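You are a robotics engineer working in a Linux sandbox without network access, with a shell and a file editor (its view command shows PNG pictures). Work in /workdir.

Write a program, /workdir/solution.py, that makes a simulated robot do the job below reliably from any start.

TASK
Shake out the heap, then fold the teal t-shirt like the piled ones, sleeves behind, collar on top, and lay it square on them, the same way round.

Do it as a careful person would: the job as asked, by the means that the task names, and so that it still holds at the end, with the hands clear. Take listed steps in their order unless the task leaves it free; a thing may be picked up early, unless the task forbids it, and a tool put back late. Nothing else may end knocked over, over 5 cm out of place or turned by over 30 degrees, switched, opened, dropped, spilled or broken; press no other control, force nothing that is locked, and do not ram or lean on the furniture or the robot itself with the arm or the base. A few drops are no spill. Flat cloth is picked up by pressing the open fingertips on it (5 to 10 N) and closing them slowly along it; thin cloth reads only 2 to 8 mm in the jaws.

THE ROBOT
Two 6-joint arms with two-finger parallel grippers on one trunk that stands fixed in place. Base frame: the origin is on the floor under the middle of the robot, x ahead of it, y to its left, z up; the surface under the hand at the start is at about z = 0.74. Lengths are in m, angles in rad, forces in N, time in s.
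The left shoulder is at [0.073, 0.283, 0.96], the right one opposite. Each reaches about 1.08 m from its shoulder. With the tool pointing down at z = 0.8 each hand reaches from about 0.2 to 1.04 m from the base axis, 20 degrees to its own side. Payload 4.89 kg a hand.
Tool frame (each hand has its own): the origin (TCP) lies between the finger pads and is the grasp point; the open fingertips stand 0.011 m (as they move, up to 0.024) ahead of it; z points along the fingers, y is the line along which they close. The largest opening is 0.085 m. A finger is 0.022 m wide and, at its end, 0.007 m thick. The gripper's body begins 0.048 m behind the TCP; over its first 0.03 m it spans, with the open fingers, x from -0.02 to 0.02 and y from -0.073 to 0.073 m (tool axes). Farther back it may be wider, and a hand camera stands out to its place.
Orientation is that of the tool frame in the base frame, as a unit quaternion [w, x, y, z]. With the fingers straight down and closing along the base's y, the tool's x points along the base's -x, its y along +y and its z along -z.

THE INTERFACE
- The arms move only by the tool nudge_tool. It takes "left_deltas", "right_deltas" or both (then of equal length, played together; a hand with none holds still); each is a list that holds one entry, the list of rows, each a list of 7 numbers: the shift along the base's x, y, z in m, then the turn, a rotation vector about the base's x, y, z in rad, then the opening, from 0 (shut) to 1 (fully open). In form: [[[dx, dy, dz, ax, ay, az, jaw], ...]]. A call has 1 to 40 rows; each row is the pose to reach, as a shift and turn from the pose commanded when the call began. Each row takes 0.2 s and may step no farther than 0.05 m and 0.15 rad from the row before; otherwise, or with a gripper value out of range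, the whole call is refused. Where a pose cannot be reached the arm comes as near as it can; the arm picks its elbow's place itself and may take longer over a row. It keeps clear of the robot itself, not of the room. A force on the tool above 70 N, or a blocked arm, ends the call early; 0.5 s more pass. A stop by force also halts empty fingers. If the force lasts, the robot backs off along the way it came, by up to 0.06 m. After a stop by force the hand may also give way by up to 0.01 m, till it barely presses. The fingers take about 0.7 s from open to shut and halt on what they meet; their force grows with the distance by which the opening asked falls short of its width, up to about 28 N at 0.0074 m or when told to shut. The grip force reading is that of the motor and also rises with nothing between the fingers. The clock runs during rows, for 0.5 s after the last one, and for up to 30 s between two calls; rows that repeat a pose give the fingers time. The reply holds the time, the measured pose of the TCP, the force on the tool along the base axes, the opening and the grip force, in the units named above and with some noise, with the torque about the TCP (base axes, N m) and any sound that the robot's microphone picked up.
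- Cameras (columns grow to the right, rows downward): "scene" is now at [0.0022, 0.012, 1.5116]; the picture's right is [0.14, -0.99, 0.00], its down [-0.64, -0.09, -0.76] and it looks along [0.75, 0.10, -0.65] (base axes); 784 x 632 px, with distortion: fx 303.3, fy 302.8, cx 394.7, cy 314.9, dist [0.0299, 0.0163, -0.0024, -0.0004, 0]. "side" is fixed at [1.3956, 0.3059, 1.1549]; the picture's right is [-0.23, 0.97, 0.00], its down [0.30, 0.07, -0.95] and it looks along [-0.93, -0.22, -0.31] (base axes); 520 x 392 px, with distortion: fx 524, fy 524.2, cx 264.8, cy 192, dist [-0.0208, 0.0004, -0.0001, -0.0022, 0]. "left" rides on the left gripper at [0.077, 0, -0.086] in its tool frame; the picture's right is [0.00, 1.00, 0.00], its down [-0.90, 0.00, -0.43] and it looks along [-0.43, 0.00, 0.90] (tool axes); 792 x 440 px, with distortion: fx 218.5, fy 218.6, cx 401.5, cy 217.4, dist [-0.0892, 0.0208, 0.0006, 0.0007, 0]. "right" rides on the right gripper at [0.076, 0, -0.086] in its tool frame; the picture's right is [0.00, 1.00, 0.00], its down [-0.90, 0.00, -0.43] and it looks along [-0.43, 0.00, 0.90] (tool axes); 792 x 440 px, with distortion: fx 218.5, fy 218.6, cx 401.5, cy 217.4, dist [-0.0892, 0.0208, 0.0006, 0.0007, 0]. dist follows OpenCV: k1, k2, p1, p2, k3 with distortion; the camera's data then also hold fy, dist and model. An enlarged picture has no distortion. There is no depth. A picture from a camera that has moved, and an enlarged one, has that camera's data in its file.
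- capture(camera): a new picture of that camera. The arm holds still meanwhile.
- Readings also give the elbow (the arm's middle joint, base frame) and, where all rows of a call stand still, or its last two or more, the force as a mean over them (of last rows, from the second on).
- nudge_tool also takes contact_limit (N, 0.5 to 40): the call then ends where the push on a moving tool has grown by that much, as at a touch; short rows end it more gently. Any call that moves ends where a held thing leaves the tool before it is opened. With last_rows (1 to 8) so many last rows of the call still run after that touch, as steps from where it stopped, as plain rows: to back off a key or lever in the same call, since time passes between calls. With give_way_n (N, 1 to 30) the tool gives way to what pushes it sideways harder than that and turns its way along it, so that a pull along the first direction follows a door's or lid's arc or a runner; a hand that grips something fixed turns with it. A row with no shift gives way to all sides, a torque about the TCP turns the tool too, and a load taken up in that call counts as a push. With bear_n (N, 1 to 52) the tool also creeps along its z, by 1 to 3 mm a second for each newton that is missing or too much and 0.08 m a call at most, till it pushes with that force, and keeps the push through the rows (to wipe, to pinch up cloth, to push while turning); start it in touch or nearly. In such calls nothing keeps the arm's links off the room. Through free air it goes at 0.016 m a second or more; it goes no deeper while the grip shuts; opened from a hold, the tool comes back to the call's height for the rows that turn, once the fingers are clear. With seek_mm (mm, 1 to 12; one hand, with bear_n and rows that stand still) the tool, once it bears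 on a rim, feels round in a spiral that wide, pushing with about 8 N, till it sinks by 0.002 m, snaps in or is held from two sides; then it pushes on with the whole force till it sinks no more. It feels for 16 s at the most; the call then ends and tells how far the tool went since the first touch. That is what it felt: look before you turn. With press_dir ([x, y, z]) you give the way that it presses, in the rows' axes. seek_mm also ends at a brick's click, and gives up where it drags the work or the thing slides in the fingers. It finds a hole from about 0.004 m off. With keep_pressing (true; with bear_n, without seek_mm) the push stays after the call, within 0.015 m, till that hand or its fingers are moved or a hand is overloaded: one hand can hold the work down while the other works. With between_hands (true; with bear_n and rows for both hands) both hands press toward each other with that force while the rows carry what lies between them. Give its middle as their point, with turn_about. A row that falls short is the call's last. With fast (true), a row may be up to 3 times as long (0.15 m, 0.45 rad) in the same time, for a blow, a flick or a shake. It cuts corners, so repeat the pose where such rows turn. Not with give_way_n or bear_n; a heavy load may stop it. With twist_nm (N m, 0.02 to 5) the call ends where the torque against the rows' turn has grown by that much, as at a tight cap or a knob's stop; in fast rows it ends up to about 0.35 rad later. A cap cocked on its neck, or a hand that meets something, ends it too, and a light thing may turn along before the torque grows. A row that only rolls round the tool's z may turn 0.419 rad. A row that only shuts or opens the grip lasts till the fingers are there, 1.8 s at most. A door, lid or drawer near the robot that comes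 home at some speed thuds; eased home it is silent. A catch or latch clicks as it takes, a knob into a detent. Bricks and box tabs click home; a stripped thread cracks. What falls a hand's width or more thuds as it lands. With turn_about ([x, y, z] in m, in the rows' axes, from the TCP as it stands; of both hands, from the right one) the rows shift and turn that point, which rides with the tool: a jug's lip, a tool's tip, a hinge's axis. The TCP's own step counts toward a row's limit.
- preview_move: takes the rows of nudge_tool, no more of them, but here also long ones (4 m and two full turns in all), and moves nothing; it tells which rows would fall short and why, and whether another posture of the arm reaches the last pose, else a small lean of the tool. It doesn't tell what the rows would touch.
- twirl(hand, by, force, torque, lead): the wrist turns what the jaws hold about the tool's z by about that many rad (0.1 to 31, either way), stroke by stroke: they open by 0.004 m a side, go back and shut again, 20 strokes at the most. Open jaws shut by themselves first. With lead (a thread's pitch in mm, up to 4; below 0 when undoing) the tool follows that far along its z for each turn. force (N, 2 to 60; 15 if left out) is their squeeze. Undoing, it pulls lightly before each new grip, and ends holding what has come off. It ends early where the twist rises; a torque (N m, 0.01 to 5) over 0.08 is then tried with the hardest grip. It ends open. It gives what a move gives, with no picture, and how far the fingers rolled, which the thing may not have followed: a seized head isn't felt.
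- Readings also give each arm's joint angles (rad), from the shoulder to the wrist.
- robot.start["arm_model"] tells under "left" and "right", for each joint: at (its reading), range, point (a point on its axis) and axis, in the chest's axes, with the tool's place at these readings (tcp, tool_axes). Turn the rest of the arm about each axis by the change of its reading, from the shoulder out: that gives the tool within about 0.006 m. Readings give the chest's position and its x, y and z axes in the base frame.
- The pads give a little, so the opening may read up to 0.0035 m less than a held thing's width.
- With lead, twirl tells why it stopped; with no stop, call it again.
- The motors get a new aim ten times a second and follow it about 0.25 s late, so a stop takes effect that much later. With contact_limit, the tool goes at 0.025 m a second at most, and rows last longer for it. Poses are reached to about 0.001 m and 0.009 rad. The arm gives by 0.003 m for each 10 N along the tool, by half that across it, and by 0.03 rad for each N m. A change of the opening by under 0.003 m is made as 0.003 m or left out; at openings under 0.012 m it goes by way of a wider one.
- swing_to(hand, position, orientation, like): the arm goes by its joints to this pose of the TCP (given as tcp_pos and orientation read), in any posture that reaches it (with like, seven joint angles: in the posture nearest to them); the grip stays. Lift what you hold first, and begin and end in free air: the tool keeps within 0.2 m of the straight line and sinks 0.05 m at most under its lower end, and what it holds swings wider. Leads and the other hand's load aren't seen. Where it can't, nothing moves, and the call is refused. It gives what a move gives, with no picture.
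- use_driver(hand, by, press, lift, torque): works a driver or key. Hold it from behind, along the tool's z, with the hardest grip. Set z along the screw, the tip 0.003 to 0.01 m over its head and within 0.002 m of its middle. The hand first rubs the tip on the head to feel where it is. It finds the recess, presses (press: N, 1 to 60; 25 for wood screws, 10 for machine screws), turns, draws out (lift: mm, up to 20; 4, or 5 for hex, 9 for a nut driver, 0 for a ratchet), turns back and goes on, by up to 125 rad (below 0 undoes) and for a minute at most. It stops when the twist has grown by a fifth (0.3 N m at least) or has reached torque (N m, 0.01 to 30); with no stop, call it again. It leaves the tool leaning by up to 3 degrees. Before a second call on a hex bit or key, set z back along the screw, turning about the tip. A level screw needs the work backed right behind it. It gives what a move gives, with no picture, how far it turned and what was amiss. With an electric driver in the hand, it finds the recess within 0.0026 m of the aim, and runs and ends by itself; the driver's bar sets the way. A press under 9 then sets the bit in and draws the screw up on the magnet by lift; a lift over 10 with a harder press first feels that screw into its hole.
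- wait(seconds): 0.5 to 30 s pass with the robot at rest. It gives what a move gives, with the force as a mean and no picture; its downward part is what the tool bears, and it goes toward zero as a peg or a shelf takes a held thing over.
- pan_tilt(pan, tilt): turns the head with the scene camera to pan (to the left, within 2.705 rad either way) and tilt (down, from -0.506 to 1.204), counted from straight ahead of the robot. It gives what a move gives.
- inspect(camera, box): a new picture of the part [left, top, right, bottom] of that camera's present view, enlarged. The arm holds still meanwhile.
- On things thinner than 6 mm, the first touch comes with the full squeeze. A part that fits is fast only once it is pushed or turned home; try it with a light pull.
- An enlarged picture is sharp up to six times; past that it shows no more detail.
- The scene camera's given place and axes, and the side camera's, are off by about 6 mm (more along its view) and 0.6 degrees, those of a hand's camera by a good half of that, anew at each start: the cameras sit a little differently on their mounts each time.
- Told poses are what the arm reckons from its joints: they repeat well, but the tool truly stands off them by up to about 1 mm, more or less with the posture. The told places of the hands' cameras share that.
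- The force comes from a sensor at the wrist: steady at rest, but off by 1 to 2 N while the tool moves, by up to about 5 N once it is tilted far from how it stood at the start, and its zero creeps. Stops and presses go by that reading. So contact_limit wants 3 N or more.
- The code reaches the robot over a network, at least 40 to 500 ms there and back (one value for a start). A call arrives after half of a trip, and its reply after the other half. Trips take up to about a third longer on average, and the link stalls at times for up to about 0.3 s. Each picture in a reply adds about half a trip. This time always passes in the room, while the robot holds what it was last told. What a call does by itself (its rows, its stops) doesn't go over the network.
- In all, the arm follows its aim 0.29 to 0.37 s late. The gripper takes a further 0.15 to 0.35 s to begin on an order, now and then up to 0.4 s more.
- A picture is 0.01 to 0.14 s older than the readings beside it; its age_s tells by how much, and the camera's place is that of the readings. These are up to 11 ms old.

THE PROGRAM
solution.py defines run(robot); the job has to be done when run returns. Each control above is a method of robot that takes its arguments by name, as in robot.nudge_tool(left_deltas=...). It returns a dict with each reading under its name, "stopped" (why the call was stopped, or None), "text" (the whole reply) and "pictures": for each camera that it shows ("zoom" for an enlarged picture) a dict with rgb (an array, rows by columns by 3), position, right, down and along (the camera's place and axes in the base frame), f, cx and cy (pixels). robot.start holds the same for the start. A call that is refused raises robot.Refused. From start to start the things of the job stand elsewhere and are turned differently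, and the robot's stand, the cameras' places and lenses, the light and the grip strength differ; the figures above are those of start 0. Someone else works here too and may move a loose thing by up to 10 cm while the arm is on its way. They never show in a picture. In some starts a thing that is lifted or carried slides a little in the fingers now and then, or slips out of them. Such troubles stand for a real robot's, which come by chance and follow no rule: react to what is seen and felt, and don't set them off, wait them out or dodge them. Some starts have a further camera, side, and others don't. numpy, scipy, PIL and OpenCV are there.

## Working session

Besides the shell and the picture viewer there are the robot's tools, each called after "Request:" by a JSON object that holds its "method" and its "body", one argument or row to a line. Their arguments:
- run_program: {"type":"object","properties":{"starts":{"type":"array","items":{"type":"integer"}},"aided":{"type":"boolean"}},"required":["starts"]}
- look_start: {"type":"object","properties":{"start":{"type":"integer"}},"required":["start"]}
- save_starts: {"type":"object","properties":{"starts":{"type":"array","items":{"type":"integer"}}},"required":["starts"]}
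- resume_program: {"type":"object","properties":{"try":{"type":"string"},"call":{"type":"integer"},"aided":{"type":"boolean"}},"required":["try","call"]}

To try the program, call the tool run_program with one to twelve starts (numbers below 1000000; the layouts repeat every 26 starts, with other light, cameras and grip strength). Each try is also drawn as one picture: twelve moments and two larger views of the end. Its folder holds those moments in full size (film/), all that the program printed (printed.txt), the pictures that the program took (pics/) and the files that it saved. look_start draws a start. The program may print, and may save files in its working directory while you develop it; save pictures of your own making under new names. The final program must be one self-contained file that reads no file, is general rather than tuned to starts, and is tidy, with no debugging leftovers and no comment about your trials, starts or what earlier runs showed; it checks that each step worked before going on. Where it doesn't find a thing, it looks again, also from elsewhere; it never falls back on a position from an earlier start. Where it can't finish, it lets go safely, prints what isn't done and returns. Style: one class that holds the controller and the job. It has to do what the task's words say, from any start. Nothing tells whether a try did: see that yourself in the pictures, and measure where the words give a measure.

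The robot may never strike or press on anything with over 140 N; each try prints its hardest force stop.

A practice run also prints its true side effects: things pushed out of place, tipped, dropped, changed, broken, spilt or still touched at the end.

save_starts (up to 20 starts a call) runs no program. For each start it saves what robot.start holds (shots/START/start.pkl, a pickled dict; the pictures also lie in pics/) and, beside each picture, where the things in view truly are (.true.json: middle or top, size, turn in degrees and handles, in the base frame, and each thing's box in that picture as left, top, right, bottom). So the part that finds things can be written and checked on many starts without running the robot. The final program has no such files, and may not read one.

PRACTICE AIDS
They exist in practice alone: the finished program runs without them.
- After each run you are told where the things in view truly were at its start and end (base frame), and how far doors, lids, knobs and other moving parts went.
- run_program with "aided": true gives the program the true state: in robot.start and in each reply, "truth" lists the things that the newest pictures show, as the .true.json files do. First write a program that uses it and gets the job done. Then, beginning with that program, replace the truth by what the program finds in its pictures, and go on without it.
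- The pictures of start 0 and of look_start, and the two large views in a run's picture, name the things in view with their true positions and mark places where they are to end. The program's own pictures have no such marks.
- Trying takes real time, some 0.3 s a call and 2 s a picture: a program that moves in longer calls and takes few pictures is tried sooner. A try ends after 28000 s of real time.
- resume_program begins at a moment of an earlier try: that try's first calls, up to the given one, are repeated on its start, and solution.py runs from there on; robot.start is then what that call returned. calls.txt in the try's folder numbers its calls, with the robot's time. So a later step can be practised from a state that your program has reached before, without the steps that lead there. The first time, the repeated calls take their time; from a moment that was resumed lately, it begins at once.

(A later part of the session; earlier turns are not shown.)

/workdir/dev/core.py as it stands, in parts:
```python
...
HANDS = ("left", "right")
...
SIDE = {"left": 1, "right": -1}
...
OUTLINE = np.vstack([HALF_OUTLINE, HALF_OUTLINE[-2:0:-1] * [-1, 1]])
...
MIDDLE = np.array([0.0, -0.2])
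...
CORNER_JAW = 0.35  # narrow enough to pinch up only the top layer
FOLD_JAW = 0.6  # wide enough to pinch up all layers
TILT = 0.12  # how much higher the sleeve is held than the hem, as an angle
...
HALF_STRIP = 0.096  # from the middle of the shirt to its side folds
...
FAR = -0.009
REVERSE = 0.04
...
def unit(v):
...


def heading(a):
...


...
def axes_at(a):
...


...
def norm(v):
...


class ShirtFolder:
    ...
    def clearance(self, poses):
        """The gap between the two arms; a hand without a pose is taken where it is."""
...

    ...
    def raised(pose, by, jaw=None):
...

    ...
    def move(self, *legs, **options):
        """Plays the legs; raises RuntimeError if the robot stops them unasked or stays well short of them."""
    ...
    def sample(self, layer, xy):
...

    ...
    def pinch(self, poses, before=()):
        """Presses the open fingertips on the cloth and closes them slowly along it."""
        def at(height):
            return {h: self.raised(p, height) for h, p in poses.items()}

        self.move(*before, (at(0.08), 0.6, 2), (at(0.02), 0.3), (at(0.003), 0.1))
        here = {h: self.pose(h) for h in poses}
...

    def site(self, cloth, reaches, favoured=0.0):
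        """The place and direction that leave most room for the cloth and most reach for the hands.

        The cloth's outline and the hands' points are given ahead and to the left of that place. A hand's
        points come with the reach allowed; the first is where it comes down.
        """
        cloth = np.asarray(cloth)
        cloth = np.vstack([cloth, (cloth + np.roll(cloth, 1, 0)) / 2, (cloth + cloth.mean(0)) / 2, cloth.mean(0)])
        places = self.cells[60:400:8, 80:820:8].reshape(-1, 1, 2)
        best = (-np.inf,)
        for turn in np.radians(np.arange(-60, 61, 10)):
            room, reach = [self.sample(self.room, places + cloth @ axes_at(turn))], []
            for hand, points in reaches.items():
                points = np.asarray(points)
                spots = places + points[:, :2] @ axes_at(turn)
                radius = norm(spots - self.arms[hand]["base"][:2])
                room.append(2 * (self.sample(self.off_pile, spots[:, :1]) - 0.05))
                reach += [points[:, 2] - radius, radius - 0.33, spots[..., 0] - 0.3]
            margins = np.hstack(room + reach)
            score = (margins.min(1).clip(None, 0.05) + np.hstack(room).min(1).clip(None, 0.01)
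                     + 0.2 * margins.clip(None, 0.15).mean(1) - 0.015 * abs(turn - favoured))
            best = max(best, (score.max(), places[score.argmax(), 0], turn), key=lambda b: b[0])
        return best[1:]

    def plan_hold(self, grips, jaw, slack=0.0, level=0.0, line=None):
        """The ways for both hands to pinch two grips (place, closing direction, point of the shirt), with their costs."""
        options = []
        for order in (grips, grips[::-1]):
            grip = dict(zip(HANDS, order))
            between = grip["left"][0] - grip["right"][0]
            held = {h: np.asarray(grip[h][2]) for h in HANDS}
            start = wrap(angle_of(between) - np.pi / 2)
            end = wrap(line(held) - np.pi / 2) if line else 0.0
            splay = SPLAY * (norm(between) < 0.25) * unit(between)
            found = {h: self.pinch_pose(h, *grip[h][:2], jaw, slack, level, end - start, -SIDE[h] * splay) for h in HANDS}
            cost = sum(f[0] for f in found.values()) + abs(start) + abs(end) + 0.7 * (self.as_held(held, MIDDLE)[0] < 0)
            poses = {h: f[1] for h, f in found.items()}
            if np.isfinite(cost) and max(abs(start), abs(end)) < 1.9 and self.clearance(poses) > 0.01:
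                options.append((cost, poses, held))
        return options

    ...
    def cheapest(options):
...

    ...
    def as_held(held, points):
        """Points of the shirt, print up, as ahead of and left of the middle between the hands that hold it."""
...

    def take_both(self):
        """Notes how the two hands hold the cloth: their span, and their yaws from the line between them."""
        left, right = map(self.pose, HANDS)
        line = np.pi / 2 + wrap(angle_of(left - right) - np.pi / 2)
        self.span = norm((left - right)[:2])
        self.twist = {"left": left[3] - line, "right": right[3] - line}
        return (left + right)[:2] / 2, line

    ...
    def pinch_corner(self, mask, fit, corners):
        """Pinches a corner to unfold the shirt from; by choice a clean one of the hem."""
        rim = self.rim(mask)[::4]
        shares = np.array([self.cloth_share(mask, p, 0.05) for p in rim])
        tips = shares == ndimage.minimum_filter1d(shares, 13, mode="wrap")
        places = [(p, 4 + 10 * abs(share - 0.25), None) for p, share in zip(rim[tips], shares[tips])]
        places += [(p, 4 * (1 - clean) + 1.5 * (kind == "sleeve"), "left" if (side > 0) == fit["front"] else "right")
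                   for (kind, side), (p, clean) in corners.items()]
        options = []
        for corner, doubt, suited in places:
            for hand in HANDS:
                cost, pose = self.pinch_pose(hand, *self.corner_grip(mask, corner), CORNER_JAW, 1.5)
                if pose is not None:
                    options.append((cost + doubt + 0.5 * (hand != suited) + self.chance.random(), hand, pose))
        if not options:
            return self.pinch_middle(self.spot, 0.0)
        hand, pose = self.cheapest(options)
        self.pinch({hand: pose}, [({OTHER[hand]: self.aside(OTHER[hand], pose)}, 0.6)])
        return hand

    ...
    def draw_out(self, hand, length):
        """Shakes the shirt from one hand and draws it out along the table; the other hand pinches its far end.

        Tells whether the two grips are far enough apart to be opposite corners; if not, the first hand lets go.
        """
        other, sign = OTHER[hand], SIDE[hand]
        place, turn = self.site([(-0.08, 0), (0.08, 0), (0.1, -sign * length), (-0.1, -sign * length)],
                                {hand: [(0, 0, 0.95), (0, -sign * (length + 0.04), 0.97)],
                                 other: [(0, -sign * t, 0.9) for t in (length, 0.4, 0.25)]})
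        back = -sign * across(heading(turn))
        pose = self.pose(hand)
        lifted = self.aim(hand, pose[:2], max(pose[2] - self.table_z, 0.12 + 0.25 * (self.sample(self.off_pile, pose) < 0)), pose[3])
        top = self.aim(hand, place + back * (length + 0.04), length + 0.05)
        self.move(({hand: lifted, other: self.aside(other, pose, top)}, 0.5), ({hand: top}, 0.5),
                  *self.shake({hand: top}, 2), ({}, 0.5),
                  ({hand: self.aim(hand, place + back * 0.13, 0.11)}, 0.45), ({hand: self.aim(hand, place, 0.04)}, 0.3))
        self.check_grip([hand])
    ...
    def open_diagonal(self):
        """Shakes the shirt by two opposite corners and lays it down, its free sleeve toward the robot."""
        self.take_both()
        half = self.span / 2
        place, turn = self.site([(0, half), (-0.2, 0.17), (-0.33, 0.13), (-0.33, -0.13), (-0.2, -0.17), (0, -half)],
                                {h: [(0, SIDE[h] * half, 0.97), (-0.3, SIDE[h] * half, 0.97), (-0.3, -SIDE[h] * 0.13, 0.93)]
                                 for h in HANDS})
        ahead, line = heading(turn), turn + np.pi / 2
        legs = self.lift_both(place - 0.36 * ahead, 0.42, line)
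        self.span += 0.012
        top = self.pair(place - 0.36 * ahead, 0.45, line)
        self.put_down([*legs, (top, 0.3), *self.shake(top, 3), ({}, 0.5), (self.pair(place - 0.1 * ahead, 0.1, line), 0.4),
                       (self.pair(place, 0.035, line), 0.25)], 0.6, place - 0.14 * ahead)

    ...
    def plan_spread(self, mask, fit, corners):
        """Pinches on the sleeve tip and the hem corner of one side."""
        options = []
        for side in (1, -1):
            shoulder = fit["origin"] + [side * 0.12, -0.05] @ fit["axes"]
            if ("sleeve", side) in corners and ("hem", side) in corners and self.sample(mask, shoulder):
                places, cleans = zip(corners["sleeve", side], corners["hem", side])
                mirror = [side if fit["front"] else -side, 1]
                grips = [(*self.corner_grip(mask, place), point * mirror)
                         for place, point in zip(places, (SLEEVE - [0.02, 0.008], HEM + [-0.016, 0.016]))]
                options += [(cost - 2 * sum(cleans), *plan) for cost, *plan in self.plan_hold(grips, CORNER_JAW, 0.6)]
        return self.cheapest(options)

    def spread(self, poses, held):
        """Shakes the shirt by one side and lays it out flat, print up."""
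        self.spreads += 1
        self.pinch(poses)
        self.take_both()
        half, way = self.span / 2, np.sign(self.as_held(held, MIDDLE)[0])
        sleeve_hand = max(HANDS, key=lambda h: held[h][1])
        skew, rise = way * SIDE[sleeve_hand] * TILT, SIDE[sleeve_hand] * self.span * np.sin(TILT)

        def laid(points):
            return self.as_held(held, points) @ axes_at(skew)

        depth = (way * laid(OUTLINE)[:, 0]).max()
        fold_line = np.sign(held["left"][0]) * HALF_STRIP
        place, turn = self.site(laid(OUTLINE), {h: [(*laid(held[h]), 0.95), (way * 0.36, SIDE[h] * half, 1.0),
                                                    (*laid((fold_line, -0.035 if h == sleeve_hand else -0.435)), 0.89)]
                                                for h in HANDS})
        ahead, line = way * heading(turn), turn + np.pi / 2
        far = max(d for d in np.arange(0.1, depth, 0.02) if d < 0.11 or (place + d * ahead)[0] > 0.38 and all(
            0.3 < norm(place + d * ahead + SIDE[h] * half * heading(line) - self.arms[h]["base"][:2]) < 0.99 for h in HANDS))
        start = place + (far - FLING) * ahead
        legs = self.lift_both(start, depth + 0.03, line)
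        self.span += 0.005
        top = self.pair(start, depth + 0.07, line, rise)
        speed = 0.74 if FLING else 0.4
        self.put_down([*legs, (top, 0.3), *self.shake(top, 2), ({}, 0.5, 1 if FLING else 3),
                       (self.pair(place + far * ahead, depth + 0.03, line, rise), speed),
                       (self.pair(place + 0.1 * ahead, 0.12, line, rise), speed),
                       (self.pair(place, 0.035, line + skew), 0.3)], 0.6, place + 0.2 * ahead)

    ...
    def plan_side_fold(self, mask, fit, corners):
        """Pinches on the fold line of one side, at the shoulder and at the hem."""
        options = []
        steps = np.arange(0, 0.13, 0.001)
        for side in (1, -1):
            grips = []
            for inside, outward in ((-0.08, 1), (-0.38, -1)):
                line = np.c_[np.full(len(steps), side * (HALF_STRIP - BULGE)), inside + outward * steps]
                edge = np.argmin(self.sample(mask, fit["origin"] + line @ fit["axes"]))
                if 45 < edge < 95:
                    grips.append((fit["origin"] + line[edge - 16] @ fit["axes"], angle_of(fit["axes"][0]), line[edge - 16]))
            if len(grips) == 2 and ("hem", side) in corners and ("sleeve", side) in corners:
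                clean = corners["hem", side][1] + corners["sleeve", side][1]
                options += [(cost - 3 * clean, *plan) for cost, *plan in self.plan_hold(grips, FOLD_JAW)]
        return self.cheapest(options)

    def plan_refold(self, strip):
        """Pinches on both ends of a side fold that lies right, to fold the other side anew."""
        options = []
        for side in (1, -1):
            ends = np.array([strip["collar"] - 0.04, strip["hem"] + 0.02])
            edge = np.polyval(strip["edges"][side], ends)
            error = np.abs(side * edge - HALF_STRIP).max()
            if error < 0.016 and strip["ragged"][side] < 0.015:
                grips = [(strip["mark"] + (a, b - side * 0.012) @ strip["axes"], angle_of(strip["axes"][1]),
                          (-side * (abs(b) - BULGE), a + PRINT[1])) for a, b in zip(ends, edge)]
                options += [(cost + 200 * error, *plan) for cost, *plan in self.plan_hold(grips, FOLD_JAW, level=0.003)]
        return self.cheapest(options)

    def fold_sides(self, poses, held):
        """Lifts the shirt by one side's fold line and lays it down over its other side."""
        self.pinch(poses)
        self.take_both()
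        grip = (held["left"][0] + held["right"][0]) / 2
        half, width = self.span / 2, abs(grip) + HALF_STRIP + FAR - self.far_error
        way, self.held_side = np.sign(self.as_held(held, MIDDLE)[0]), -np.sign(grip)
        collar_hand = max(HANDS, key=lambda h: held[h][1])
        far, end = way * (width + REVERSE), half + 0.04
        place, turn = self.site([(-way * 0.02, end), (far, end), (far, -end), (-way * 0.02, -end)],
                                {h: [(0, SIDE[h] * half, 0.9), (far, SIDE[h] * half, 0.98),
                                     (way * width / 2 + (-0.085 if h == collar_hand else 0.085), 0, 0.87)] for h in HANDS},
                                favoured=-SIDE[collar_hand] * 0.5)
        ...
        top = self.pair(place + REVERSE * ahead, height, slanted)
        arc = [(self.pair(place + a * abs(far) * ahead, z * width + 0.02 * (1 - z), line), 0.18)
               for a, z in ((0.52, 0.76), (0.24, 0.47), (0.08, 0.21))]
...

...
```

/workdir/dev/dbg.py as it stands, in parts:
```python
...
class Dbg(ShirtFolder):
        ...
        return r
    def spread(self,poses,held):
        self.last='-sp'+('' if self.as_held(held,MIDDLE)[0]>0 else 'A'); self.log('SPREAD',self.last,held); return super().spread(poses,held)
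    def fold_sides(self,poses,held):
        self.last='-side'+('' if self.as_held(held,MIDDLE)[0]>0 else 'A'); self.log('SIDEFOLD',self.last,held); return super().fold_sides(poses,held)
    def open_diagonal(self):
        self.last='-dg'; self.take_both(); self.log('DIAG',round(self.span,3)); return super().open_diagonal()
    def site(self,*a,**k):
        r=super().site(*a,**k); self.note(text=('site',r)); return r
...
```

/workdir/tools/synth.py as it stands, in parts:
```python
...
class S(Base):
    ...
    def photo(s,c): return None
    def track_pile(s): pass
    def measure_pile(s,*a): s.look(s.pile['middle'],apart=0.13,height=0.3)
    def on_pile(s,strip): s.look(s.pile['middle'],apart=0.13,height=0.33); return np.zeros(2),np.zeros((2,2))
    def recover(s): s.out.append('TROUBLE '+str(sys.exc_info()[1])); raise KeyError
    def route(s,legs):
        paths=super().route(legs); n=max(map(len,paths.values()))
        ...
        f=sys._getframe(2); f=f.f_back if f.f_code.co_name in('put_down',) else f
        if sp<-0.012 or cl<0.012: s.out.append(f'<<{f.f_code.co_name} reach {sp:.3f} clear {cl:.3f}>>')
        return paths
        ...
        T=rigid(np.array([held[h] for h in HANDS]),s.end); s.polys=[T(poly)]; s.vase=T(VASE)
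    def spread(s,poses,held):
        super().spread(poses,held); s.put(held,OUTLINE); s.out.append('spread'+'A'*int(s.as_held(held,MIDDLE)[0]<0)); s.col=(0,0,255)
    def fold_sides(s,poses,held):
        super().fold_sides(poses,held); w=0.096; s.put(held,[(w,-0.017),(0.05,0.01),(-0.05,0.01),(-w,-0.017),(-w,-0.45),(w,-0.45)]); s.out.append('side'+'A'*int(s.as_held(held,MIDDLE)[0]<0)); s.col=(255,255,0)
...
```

```bash
cd /workdir; python - <<'E'
s=open('dev/core.py').read()
def rep(a,b,n=1):
    global s
    assert s.count(a)>=1,a
    s=s.replace(a,b)
a=s.index('    def site(self'); b=s.index('    def plan_hold(')
s=s[:a]+'''    def site(self, cloth, reaches, favoured=0.0):
        """The place and direction that leave most room for the cloth and most reach for the hands, and the least margin.

        The cloth's outline and the hands' points are given ahead and to the left of that place. A hand's
        points come with the reach allowed; the first is where it comes down.
        """
        edges = zip(np.asarray(cloth), np.roll(cloth, 1, 0))
        cloth = np.vstack([np.linspace(a, b, 1 + int(norm(b - a) / 0.04), endpoint=False) for a, b in edges])
        cloth = np.vstack([cloth, (cloth[::4] + cloth.mean(0)) / 2, cloth.mean(0)])
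        places = self.cells[60:400:6, 80:820:6].reshape(-1, 2)
        places = places[(self.sample(self.room, places) > -0.02) & (norm(places) < 1.05), None]
        best = (-np.inf,)
        for turn in np.radians(np.arange(-60, 61, 10)):
            room, reach = [self.sample(self.room, places + cloth @ axes_at(turn))], []
            for hand, points in reaches.items():
                points = np.asarray(points)
                spots = places + points[:, :2] @ axes_at(turn)
                radius = norm(spots - self.arms[hand]["base"][:2])
                room.append(self.sample(self.off_pile, spots[:, :1]) - 0.04)
                reach += [points[:, 2] - radius, radius - 0.32, spots[..., 0] - 0.3]
            room, reach = np.hstack(room), np.hstack(reach)
            least = np.minimum(room.min(1), reach.min(1))
            score = (least.clip(None, 0.07) + 0.1 * room.clip(None, 0.15).mean(1) + 0.3 * reach.clip(None, 0.2).mean(1)
                     - 0.015 * abs(turn - favoured))
            k = score.argmax()
            best = max(best, (score[k], places[k, 0], turn, least[k]), key=lambda b: b[0])
        return best[1:]

'''+s[b:]
rep('''        place, turn = self.site([(-0.08, 0), (0.08, 0), (0.1, -sign * length), (-0.1, -sign * length)],
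                                {hand: [(0, 0, 0.95), (0, -sign * (length + 0.04), 0.97)],
                                 other: [(0, -sign * t, 0.9) for t in (length, 0.4, 0.25)]})''',
'''        place, turn, _ = self.site([(-0.04, 0), (0.04, 0), (0.11, -sign * length), (-0.11, -sign * length)],
                                   {hand: [(0, 0, 1.0), (0, -sign * (length + 0.04), 0.99)],
                                    other: [(0, -sign * t, 0.93) for t in (length, 0.4, 0.25)]})''')
rep('''        place, turn = self.site([(0, half), (-0.2, 0.17), (-0.33, 0.13), (-0.33, -0.13), (-0.2, -0.17), (0, -half)],
                                {h: [(0, SIDE[h] * half, 0.97), (-0.3, SIDE[h] * half, 0.97), (-0.3, -SIDE[h] * 0.13, 0.93)]
                                 for h in HANDS})''',
'''        place, turn, _ = self.site([(0, half), (-0.35, 0.17), (-0.35, -0.17), (0, -half)],
                                   {h: [(0, SIDE[h] * half, 1.0), (-0.3, SIDE[h] * half, 1.03), (-0.3, -SIDE[h] * 0.13, 0.98)]
                                    for h in HANDS})''')
a=s.index('                options += [(cost - 2 * sum(cleans)'); b=s.index('        ahead, line = way * heading(turn), turn + np.pi / 2\n        far = max(')
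s=s[:a]+'''                for cost, poses, held in self.plan_hold(grips, CORNER_JAW, 1.0):
                    place, turn, margin = self.spread_site(held)
                    if margin > -0.02:
                        options.append((cost - 2 * sum(cleans) - 30 * min(margin, 0.03), poses, held, place, turn))
        return self.cheapest(options)

    def spread_site(self, held):
        """Where the shirt can be laid out flat so that the fold line of the held side lies within reach."""
        way, sleeve_hand = self.hang_of(held)

        def laid(points):
            return self.as_held(held, points) @ axes_at(way * SIDE[sleeve_hand] * TILT)

        fold_line = np.sign(held["left"][0]) * HALF_STRIP
        return self.site(laid(OUTLINE), {h: [(*laid(held[h]), 1.0), (way * 0.33, SIDE[h] * 0.165, 1.06),
                                             (*laid((fold_line, -0.035 if h == sleeve_hand else -0.435)), 0.91)] for h in HANDS})

    def spread(self, poses, held, place, turn):
        """Shakes the shirt by one side, the sleeve a little higher than the hem, and lays it out flat, print up."""
        self.spreads += 1
        self.pinch(poses)
        self.take_both()
        half, depth = self.span / 2, 0.5
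        way, sleeve_hand = self.hang_of(held)
        skew, rise = way * SIDE[sleeve_hand] * TILT, SIDE[sleeve_hand] * self.span * np.sin(TILT)
'''+s[b:]
rep("self.arms[h][\"base\"][:2]) < 0.99 for h in HANDS))","self.arms[h][\"base\"][:2]) < 1.02 for h in HANDS))")
rep('''    def take_both(self):''','''    def hang_of(self, held):
        """Whether a shirt held by one side comes to lie ahead of the hands (1) or behind them, and the hand at its collar."""
        return np.sign(self.as_held(held, MIDDLE)[0]), max(HANDS, key=lambda h: held[h][1])

    def take_both(self):''')
rep('''                options += [(cost - 3 * clean, *plan) for cost, *plan in self.plan_hold(grips, FOLD_JAW)]''',
'''                options += [(cost - 3 * clean, *plan) for cost, *plan in self.side_holds(grips, 0.0)]''')
rep("for cost, *plan in self.plan_hold(grips, FOLD_JAW, level=0.003)]","for cost, *plan in self.side_holds(grips, 0.003)]")
a=s.index('    def fold_sides('); b=s.index('        ahead, line = way * heading(turn), turn + np.pi / 2\n        slanted')
s=s[:a]+'''    def side_holds(self, grips, level):
        """The ways to pinch a side's fold line, each with a place where the folded strip has room and lies within reach."""
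        for cost, poses, held in self.plan_hold(grips, FOLD_JAW, level=level):
            way, collar_hand = self.hang_of(held)
            near, far = -way * 0.02, way * (2 * HALF_STRIP + 0.03)
            place, turn, margin = self.site([(near, 0.24), (far, 0.24), (far, -0.24), (near, -0.24)],
                                            {h: [(0, SIDE[h] * 0.2, 0.98), (far, SIDE[h] * 0.2, 1.03),
                                                 (way * HALF_STRIP + (-0.08 if h == collar_hand else 0.08), 0, 0.93)] for h in HANDS},
                                            favoured=-SIDE[collar_hand] * 0.5)
            if margin > -0.005:
                yield cost - 30 * min(margin, 0.03), poses, held, place, turn

    def fold_sides(self, poses, held, place, turn):
        """Lifts the shirt by one side's fold line and lays it down over its other side."""
        self.pinch(poses)
        grip = (held["left"][0] + held["right"][0]) / 2
        width = abs(grip) + HALF_STRIP + FAR - self.far_error
        far = width + REVERSE
        way, collar_hand = self.hang_of(held)
        self.held_side = -np.sign(grip)
        self.take_both()
'''+s[b:]
rep("abs(far)","far")
rep('''        def at(height):
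            return {h: self.raised(p, height) for h, p in poses.items()}

        self.move(*before, (at(0.08), 0.6, 2), (at(0.02), 0.3), (at(0.003), 0.1))''','''        def at(height, apart=0.0):
            middle = np.mean([p[:2] for p in poses.values()], axis=0)
            return {h: self.raised(p, height) + np.r_[apart * unit(p[:2] - middle), np.zeros(5)] for h, p in poses.items()}

        close = len(poses) == 2 and self.clearance(poses) < 0.06
        self.move(*before, (at(0.08, 0.04 * close), 0.6, 2), (at(0.02), 0.3), (at(0.003), 0.1))''')
rep("0.5 * (hand != suited)","2 * (hand != suited)")
rep("places = [(p, 4 + 10 * abs(share - 0.25), None)","places = [(p, 3 + 10 * abs(share - 0.25), None)")
open('dev/core.py','w').write(s)
d=open('dev/dbg.py').read()
d=d.replace("def spread(self,poses,held):","def spread(self,poses,held,*a):").replace("super().spread(poses,held)","super().spread(poses,held,*a)").replace("def fold_sides(self,poses,held):","def fold_sides(self,poses,held,*a):").replace("super().fold_sides(poses,held)","super().fold_sides(poses,held,*a)")
open('dev/dbg.py','w').write(d)
d=open('tools/synth.py').read()
d=d.replace("def spread(s,poses,held):","def spread(s,poses,held,*a):").replace("super().spread(poses,held)","super().spread(poses,held,*a)").replace("def fold_sides(s,poses,held):","def fold_sides(s,poses,held,*a):").replace("super().fold_sides(poses,held)","super().fold_sides(poses,held,*a)")
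d=d.replace("    def track_pile(s): pass","    def track_pile(s): pass\n    def site(s,*a,**k):\n        r=super().site(*a,**k); s.out.append(f'{r[2]:.2f}/{r[1]:.1f}'); return r\n    def pinch_corner(s,*a):\n        h=super().pinch_corner(*a); s.out.append('CORNER'+h[0]); s.BACK=False; return h")
d=d.replace("clear {cl:.3f}>>","clear {cl:.3f} L{sys._getframe(2).f_lineno}>>")
open('tools/synth.py','w').write(d)
E
cd tools; cat > all4.sh <<'E'
S="${@:-1 5 6 11 17 23}"
(OUT=a python synth.py $S; FLIP=1 OUT=b python synth.py $S) | grep -v "^The t-shirt" > /tmp/s1.txt 2>&1 &
(BACK=1 OUT=c python synth.py $S; BACK=1 FLIP=1 OUT=d python synth.py $S) | grep -v "^The t-shirt" > /tmp/s2.txt 2>&1; wait; cat /tmp/s1.txt /tmp/s2.txt
python -c "
import cv2,numpy as np; cv2.imwrite('../view/a.png',np.vstack([cv2.imread(f'../view/{n}.png') for n in 'abcd']))"
E
bash all4.sh
```

```text
1 87 0.05/0.2 0.07/0.7 0.03/0.0 diag 0.06/0.2 <<pinch reach -0.035 clear -0.009 L684>> spread 0.05/0.3 0.06/0.2 side <<pinch reach -0.029 clear 0.041 L684>> lay
5 88 0.05/0.0 0.03/0.9 0.01/0.2 diag 0.05/-0.2 spread 0.04/0.2 0.04/0.2 0.05/-0.2 side lay
Not done: the t-shirt does not lie folded on the pile (the time is up).
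6 229 0.07/-0.5 0.03/0.7 0.00/0.0 diag 0.04/0.0 spread 0.03/0.2 0.04/0.0 side 0.03/0.2 side 0.03/0.2 side CORNERl 0.03/-0.2 0.00/0.0 diag 0.04/0.0 spread 0.03/0.2 0.04/0.0 side 0.03/0.2 side 0.03/0.2 side CORNERl 0.03/-0.2 0.00/0.0 diag
Not done: the t-shirt does not lie folded on the pile (the time is up).
11 231 0.06/-0.5 0.03/0.7 -0.00/0.0 diag 0.03/0.0 <<pinch reach -0.033 clear 0.039 L684>> spread 0.02/0.2 0.03/0.0 side 0.02/0.2 side 0.02/0.2 side CORNERl 0.02/-0.3 -0.00/0.0 diag 0.03/0.0 <<pinch reach -0.033 clear 0.039 L684>> spread 0.02/0.2 0.03/0.0 side 0.02/0.2 side 0.02/0.2 side CORNERl 0.02/-0.3 -0.00/0.0 diag
Not done: the t-shirt does not lie folded on the pile (the time is up).
17 229 0.07/-0.5 -0.01/0.0 -0.01/0.0 diag 0.03/-0.2 <<pinch reach -0.029 clear 0.024 L684>> spread 0.01/0.0 0.03/-0.2 side 0.01/0.0 0.01/0.0 side 0.01/0.0 0.01/0.0 side CORNERl 0.02/-0.3 -0.01/0.0 diag 0.03/-0.2 <<pinch reach -0.029 clear 0.024 L684>> spread 0.01/0.0 0.03/-0.2 side 0.01/0.0 0.01/0.0 side 0.01/0.0 0.01/0.0 side CORNERl 0.02/-0.3 -0.01/0.0 diag
Not done: the t-shirt does not lie folded on the pile (the time is up).
23 210 0.03/0.0 -0.00/-0.9 -0.00/-0.2 diag 0.01/0.7 0.03/0.0 <<pinch reach -0.026 clear 0.058 L684>> spread -0.02/0.0 -0.03/0.0 0.03/0.0 0.02/1.0 spread -0.02/0.0 -0.03/0.0 0.03/0.0 0.02/1.0 spread -0.02/0.0 -0.03/0.0 CORNERl -0.00/-0.9 -0.00/-0.2 diag 0.01/0.7 0.03/0.0 <<pinch reach -0.026 clear 0.058 L684>> spread -0.02/0.0 -0.03/0.0 0.03/0.0 0.02/1.0 spread -0.02/0.0 -0.03/0.0 0.03/0.0 0.02/1.0 spread -0.02/0.0 -0.03/0.0 CORNERr -0.01/-0.2 -0.00/-0.2 diag 0.01/0.7 0.03/0.0 <<pinch reach -0.026 clear 0.058 L684>> spread -0.02/0.0 -0.03/0.0 0.03/0.0 0.02/1.0 spread
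(198, 1890, 3)
1 89 0.05/0.2 0.07/0.7 0.03/0.0 diag 0.05/0.0 <<put_down reach -0.013 clear 0.088 L711>> spread 0.04/-0.2 0.05/0.0 side <<pinch reach -0.028 clear 0.022 L684>> <<put_down reach 0.005 clear -0.003 L711>> lay
Not done: the t-shirt does not lie folded on the pile (the time is up).
5 204 0.05/0.0 0.03/0.9 0.01/0.2 diag 0.06/-0.2 0.04/-0.7 <<pinch reach -0.030 clear 0.054 L684>> spread -0.01/0.0 -0.01/0.0 0.04/-0.7 0.06/-0.2 spread -0.01/0.0 -0.01/0.0 0.04/-0.7 0.06/-0.2 spread -0.01/0.0 -0.01/0.0 <<pinch reach 0.029 clear -0.019 L684>> CORNERr 0.03/0.9 0.01/0.2 diag 0.06/-0.2 0.04/-0.7 <<pinch reach -0.030 clear 0.054 L684>> spread -0.01/0.0 -0.01/0.0 0.04/-0.7 0.06/-0.2 spread -0.01/0.0 -0.01/0.0 0.04/-0.7 0.06/-0.2 spread -0.01/0.0 -0.01/0.0 <<pinch reach 0.029 clear -0.019 L684>> CORNERr 0.03/0.9 0.01/0.2 diag 0.06/-0.2 0.04/-0.7 <<pinch reach -0.030 clear 0.054 L684>> spread
6 90 0.07/-0.5 0.03/0.7 0.00/0.0 diag 0.04/0.0 spread 0.02/-0.3 0.04/0.0 side <<pinch reach -0.021 clear 0.019 L684>> lay
11 91 0.06/-0.5 0.03/0.7 -0.00/0.0 diag 0.03/0.0 <<pinch reach -0.030 clear 0.033 L684>> spread 0.01/-0.3 0.03/0.0 side <<pinch reach -0.023 clear 0.014 L684>> lay
17 90 0.07/-0.5 -0.01/0.0 -0.01/0.0 diag 0.03/-0.2 <<pinch reach -0.029 clear 0.026 L684>> spread 0.02/-0.5 0.03/-0.2 side <<pinch reach -0.021 clear 0.046 L684>> lay
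23 94 0.03/0.0 -0.00/-0.9 -0.00/-0.2 diag 0.02/0.2 <<put_down reach -0.014 clear 0.072 L711>> spread 0.02/-0.3 0.02/0.2 side lay
(198, 1890, 3)
1 87 0.05/0.2 0.07/0.7 0.03/0.0 diag 0.00/-0.2 <<pinch reach -0.035 clear -0.009 L684>> spreadA 0.04/0.3 0.06/0.2 0.00/-0.2 sideA <<pinch reach -0.027 clear 0.031 L684>> lay
5 89 0.05/0.0 0.03/0.9 0.01/0.2 diag 0.04/-0.7 <<put_down reach -0.007 clear -0.107 L711>> spreadA 0.04/0.2 0.04/0.2 0.04/-0.7 <<pinch reach 0.008 clear -0.018 L684>> side lay
Not done: the t-shirt does not lie folded on the pile (the time is up).
6 230 0.07/-0.5 0.03/0.7 0.00/0.0 diag -0.02/0.0 spreadA 0.03/0.2 0.04/0.0 -0.02/0.0 side 0.03/0.2 side 0.03/0.2 side CORNERl 0.03/-0.2 0.00/0.0 diag 0.04/0.0 spread 0.03/0.2 0.04/0.0 side 0.03/0.2 side 0.03/0.2 side CORNERl 0.03/-0.2 0.00/0.0 diag
Not done: the t-shirt does not lie folded on the pile (the time is up).
11 212 0.06/-0.5 0.03/0.7 -0.00/0.0 diag -0.02/-0.3 CORNERr 0.03/0.7 -0.00/0.0 diag 0.03/0.0 <<pinch reach -0.033 clear 0.039 L684>> spread 0.02/0.2 0.03/0.0 side 0.02/0.2 side 0.02/0.2 side CORNERl 0.02/-0.3 -0.00/0.0 diag 0.03/0.0 <<pinch reach -0.033 clear 0.039 L684>> spread 0.02/0.2 0.03/0.0 side 0.02/0.2 side
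Not done: the t-shirt does not lie folded on the pile (the time is up).
17 210 0.07/-0.5 -0.01/0.0 -0.01/0.0 diag -0.03/0.0 CORNERr -0.01/0.0 -0.01/0.0 diag 0.03/-0.2 <<pinch reach -0.029 clear 0.024 L684>> spread 0.01/0.0 0.03/-0.2 side 0.01/0.0 0.01/0.0 side 0.01/0.0 0.01/0.0 side CORNERl 0.02/-0.3 -0.01/0.0 diag 0.03/-0.2 <<pinch reach -0.029 clear 0.024 L684>> spread 0.01/0.0 0.03/-0.2 side 0.01/0.0 0.01/0.0 side
23 95 0.03/0.0 -0.00/-0.9 -0.00/-0.2 diag 0.02/0.2 0.02/1.0 <<pinch reach -0.034 clear 0.007 L684>> <<put_down reach -0.015 clear 0.033 L711>> spread 0.02/-0.3 0.02/0.2 side lay
(198, 1890, 3)
1 89 0.05/0.2 0.07/0.7 0.03/0.0 diag -0.00/0.0 spreadA 0.03/-0.2 0.04/-0.2 -0.00/0.0 0.05/0.0 side <<pinch reach -0.028 clear 0.022 L684>> <<put_down reach 0.005 clear -0.003 L711>> lay
5 90 0.05/0.0 0.03/0.9 0.01/0.2 diag 0.04/-0.7 0.05/-0.2 <<pinch reach -0.034 clear 0.025 L684>> spread 0.04/0.2 0.04/0.2 0.05/-0.2 side lay
6 116 0.07/-0.5 0.03/0.7 0.00/0.0 diag -0.02/-0.2 CORNERl 0.03/-0.2 0.00/0.0 diag 0.04/0.0 spread 0.02/-0.3 0.04/0.0 side <<pinch reach -0.021 clear 0.019 L684>> lay
11 117 0.06/-0.5 0.03/0.7 -0.00/0.0 diag -0.03/-0.2 CORNERl 0.02/-0.3 -0.00/0.0 diag 0.03/0.0 <<pinch reach -0.030 clear 0.033 L684>> spread 0.01/-0.3 0.03/0.0 side <<pinch reach -0.023 clear 0.014 L684>> lay
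17 116 0.07/-0.5 -0.01/0.0 -0.01/0.0 diag -0.02/0.2 CORNERl 0.02/-0.3 -0.01/0.0 diag 0.03/-0.2 <<pinch reach -0.029 clear 0.026 L684>> spread 0.02/-0.5 0.03/-0.2 side <<pinch reach -0.021 clear 0.046 L684>> lay
23 93 0.03/0.0 -0.00/-0.9 -0.00/-0.2 diag 0.01/0.7 <<put_down reach -0.005 clear -0.066 L711>> spreadA 0.02/-0.2 0.02/-0.3 0.01/0.7 side lay
(198, 1890, 3)
```

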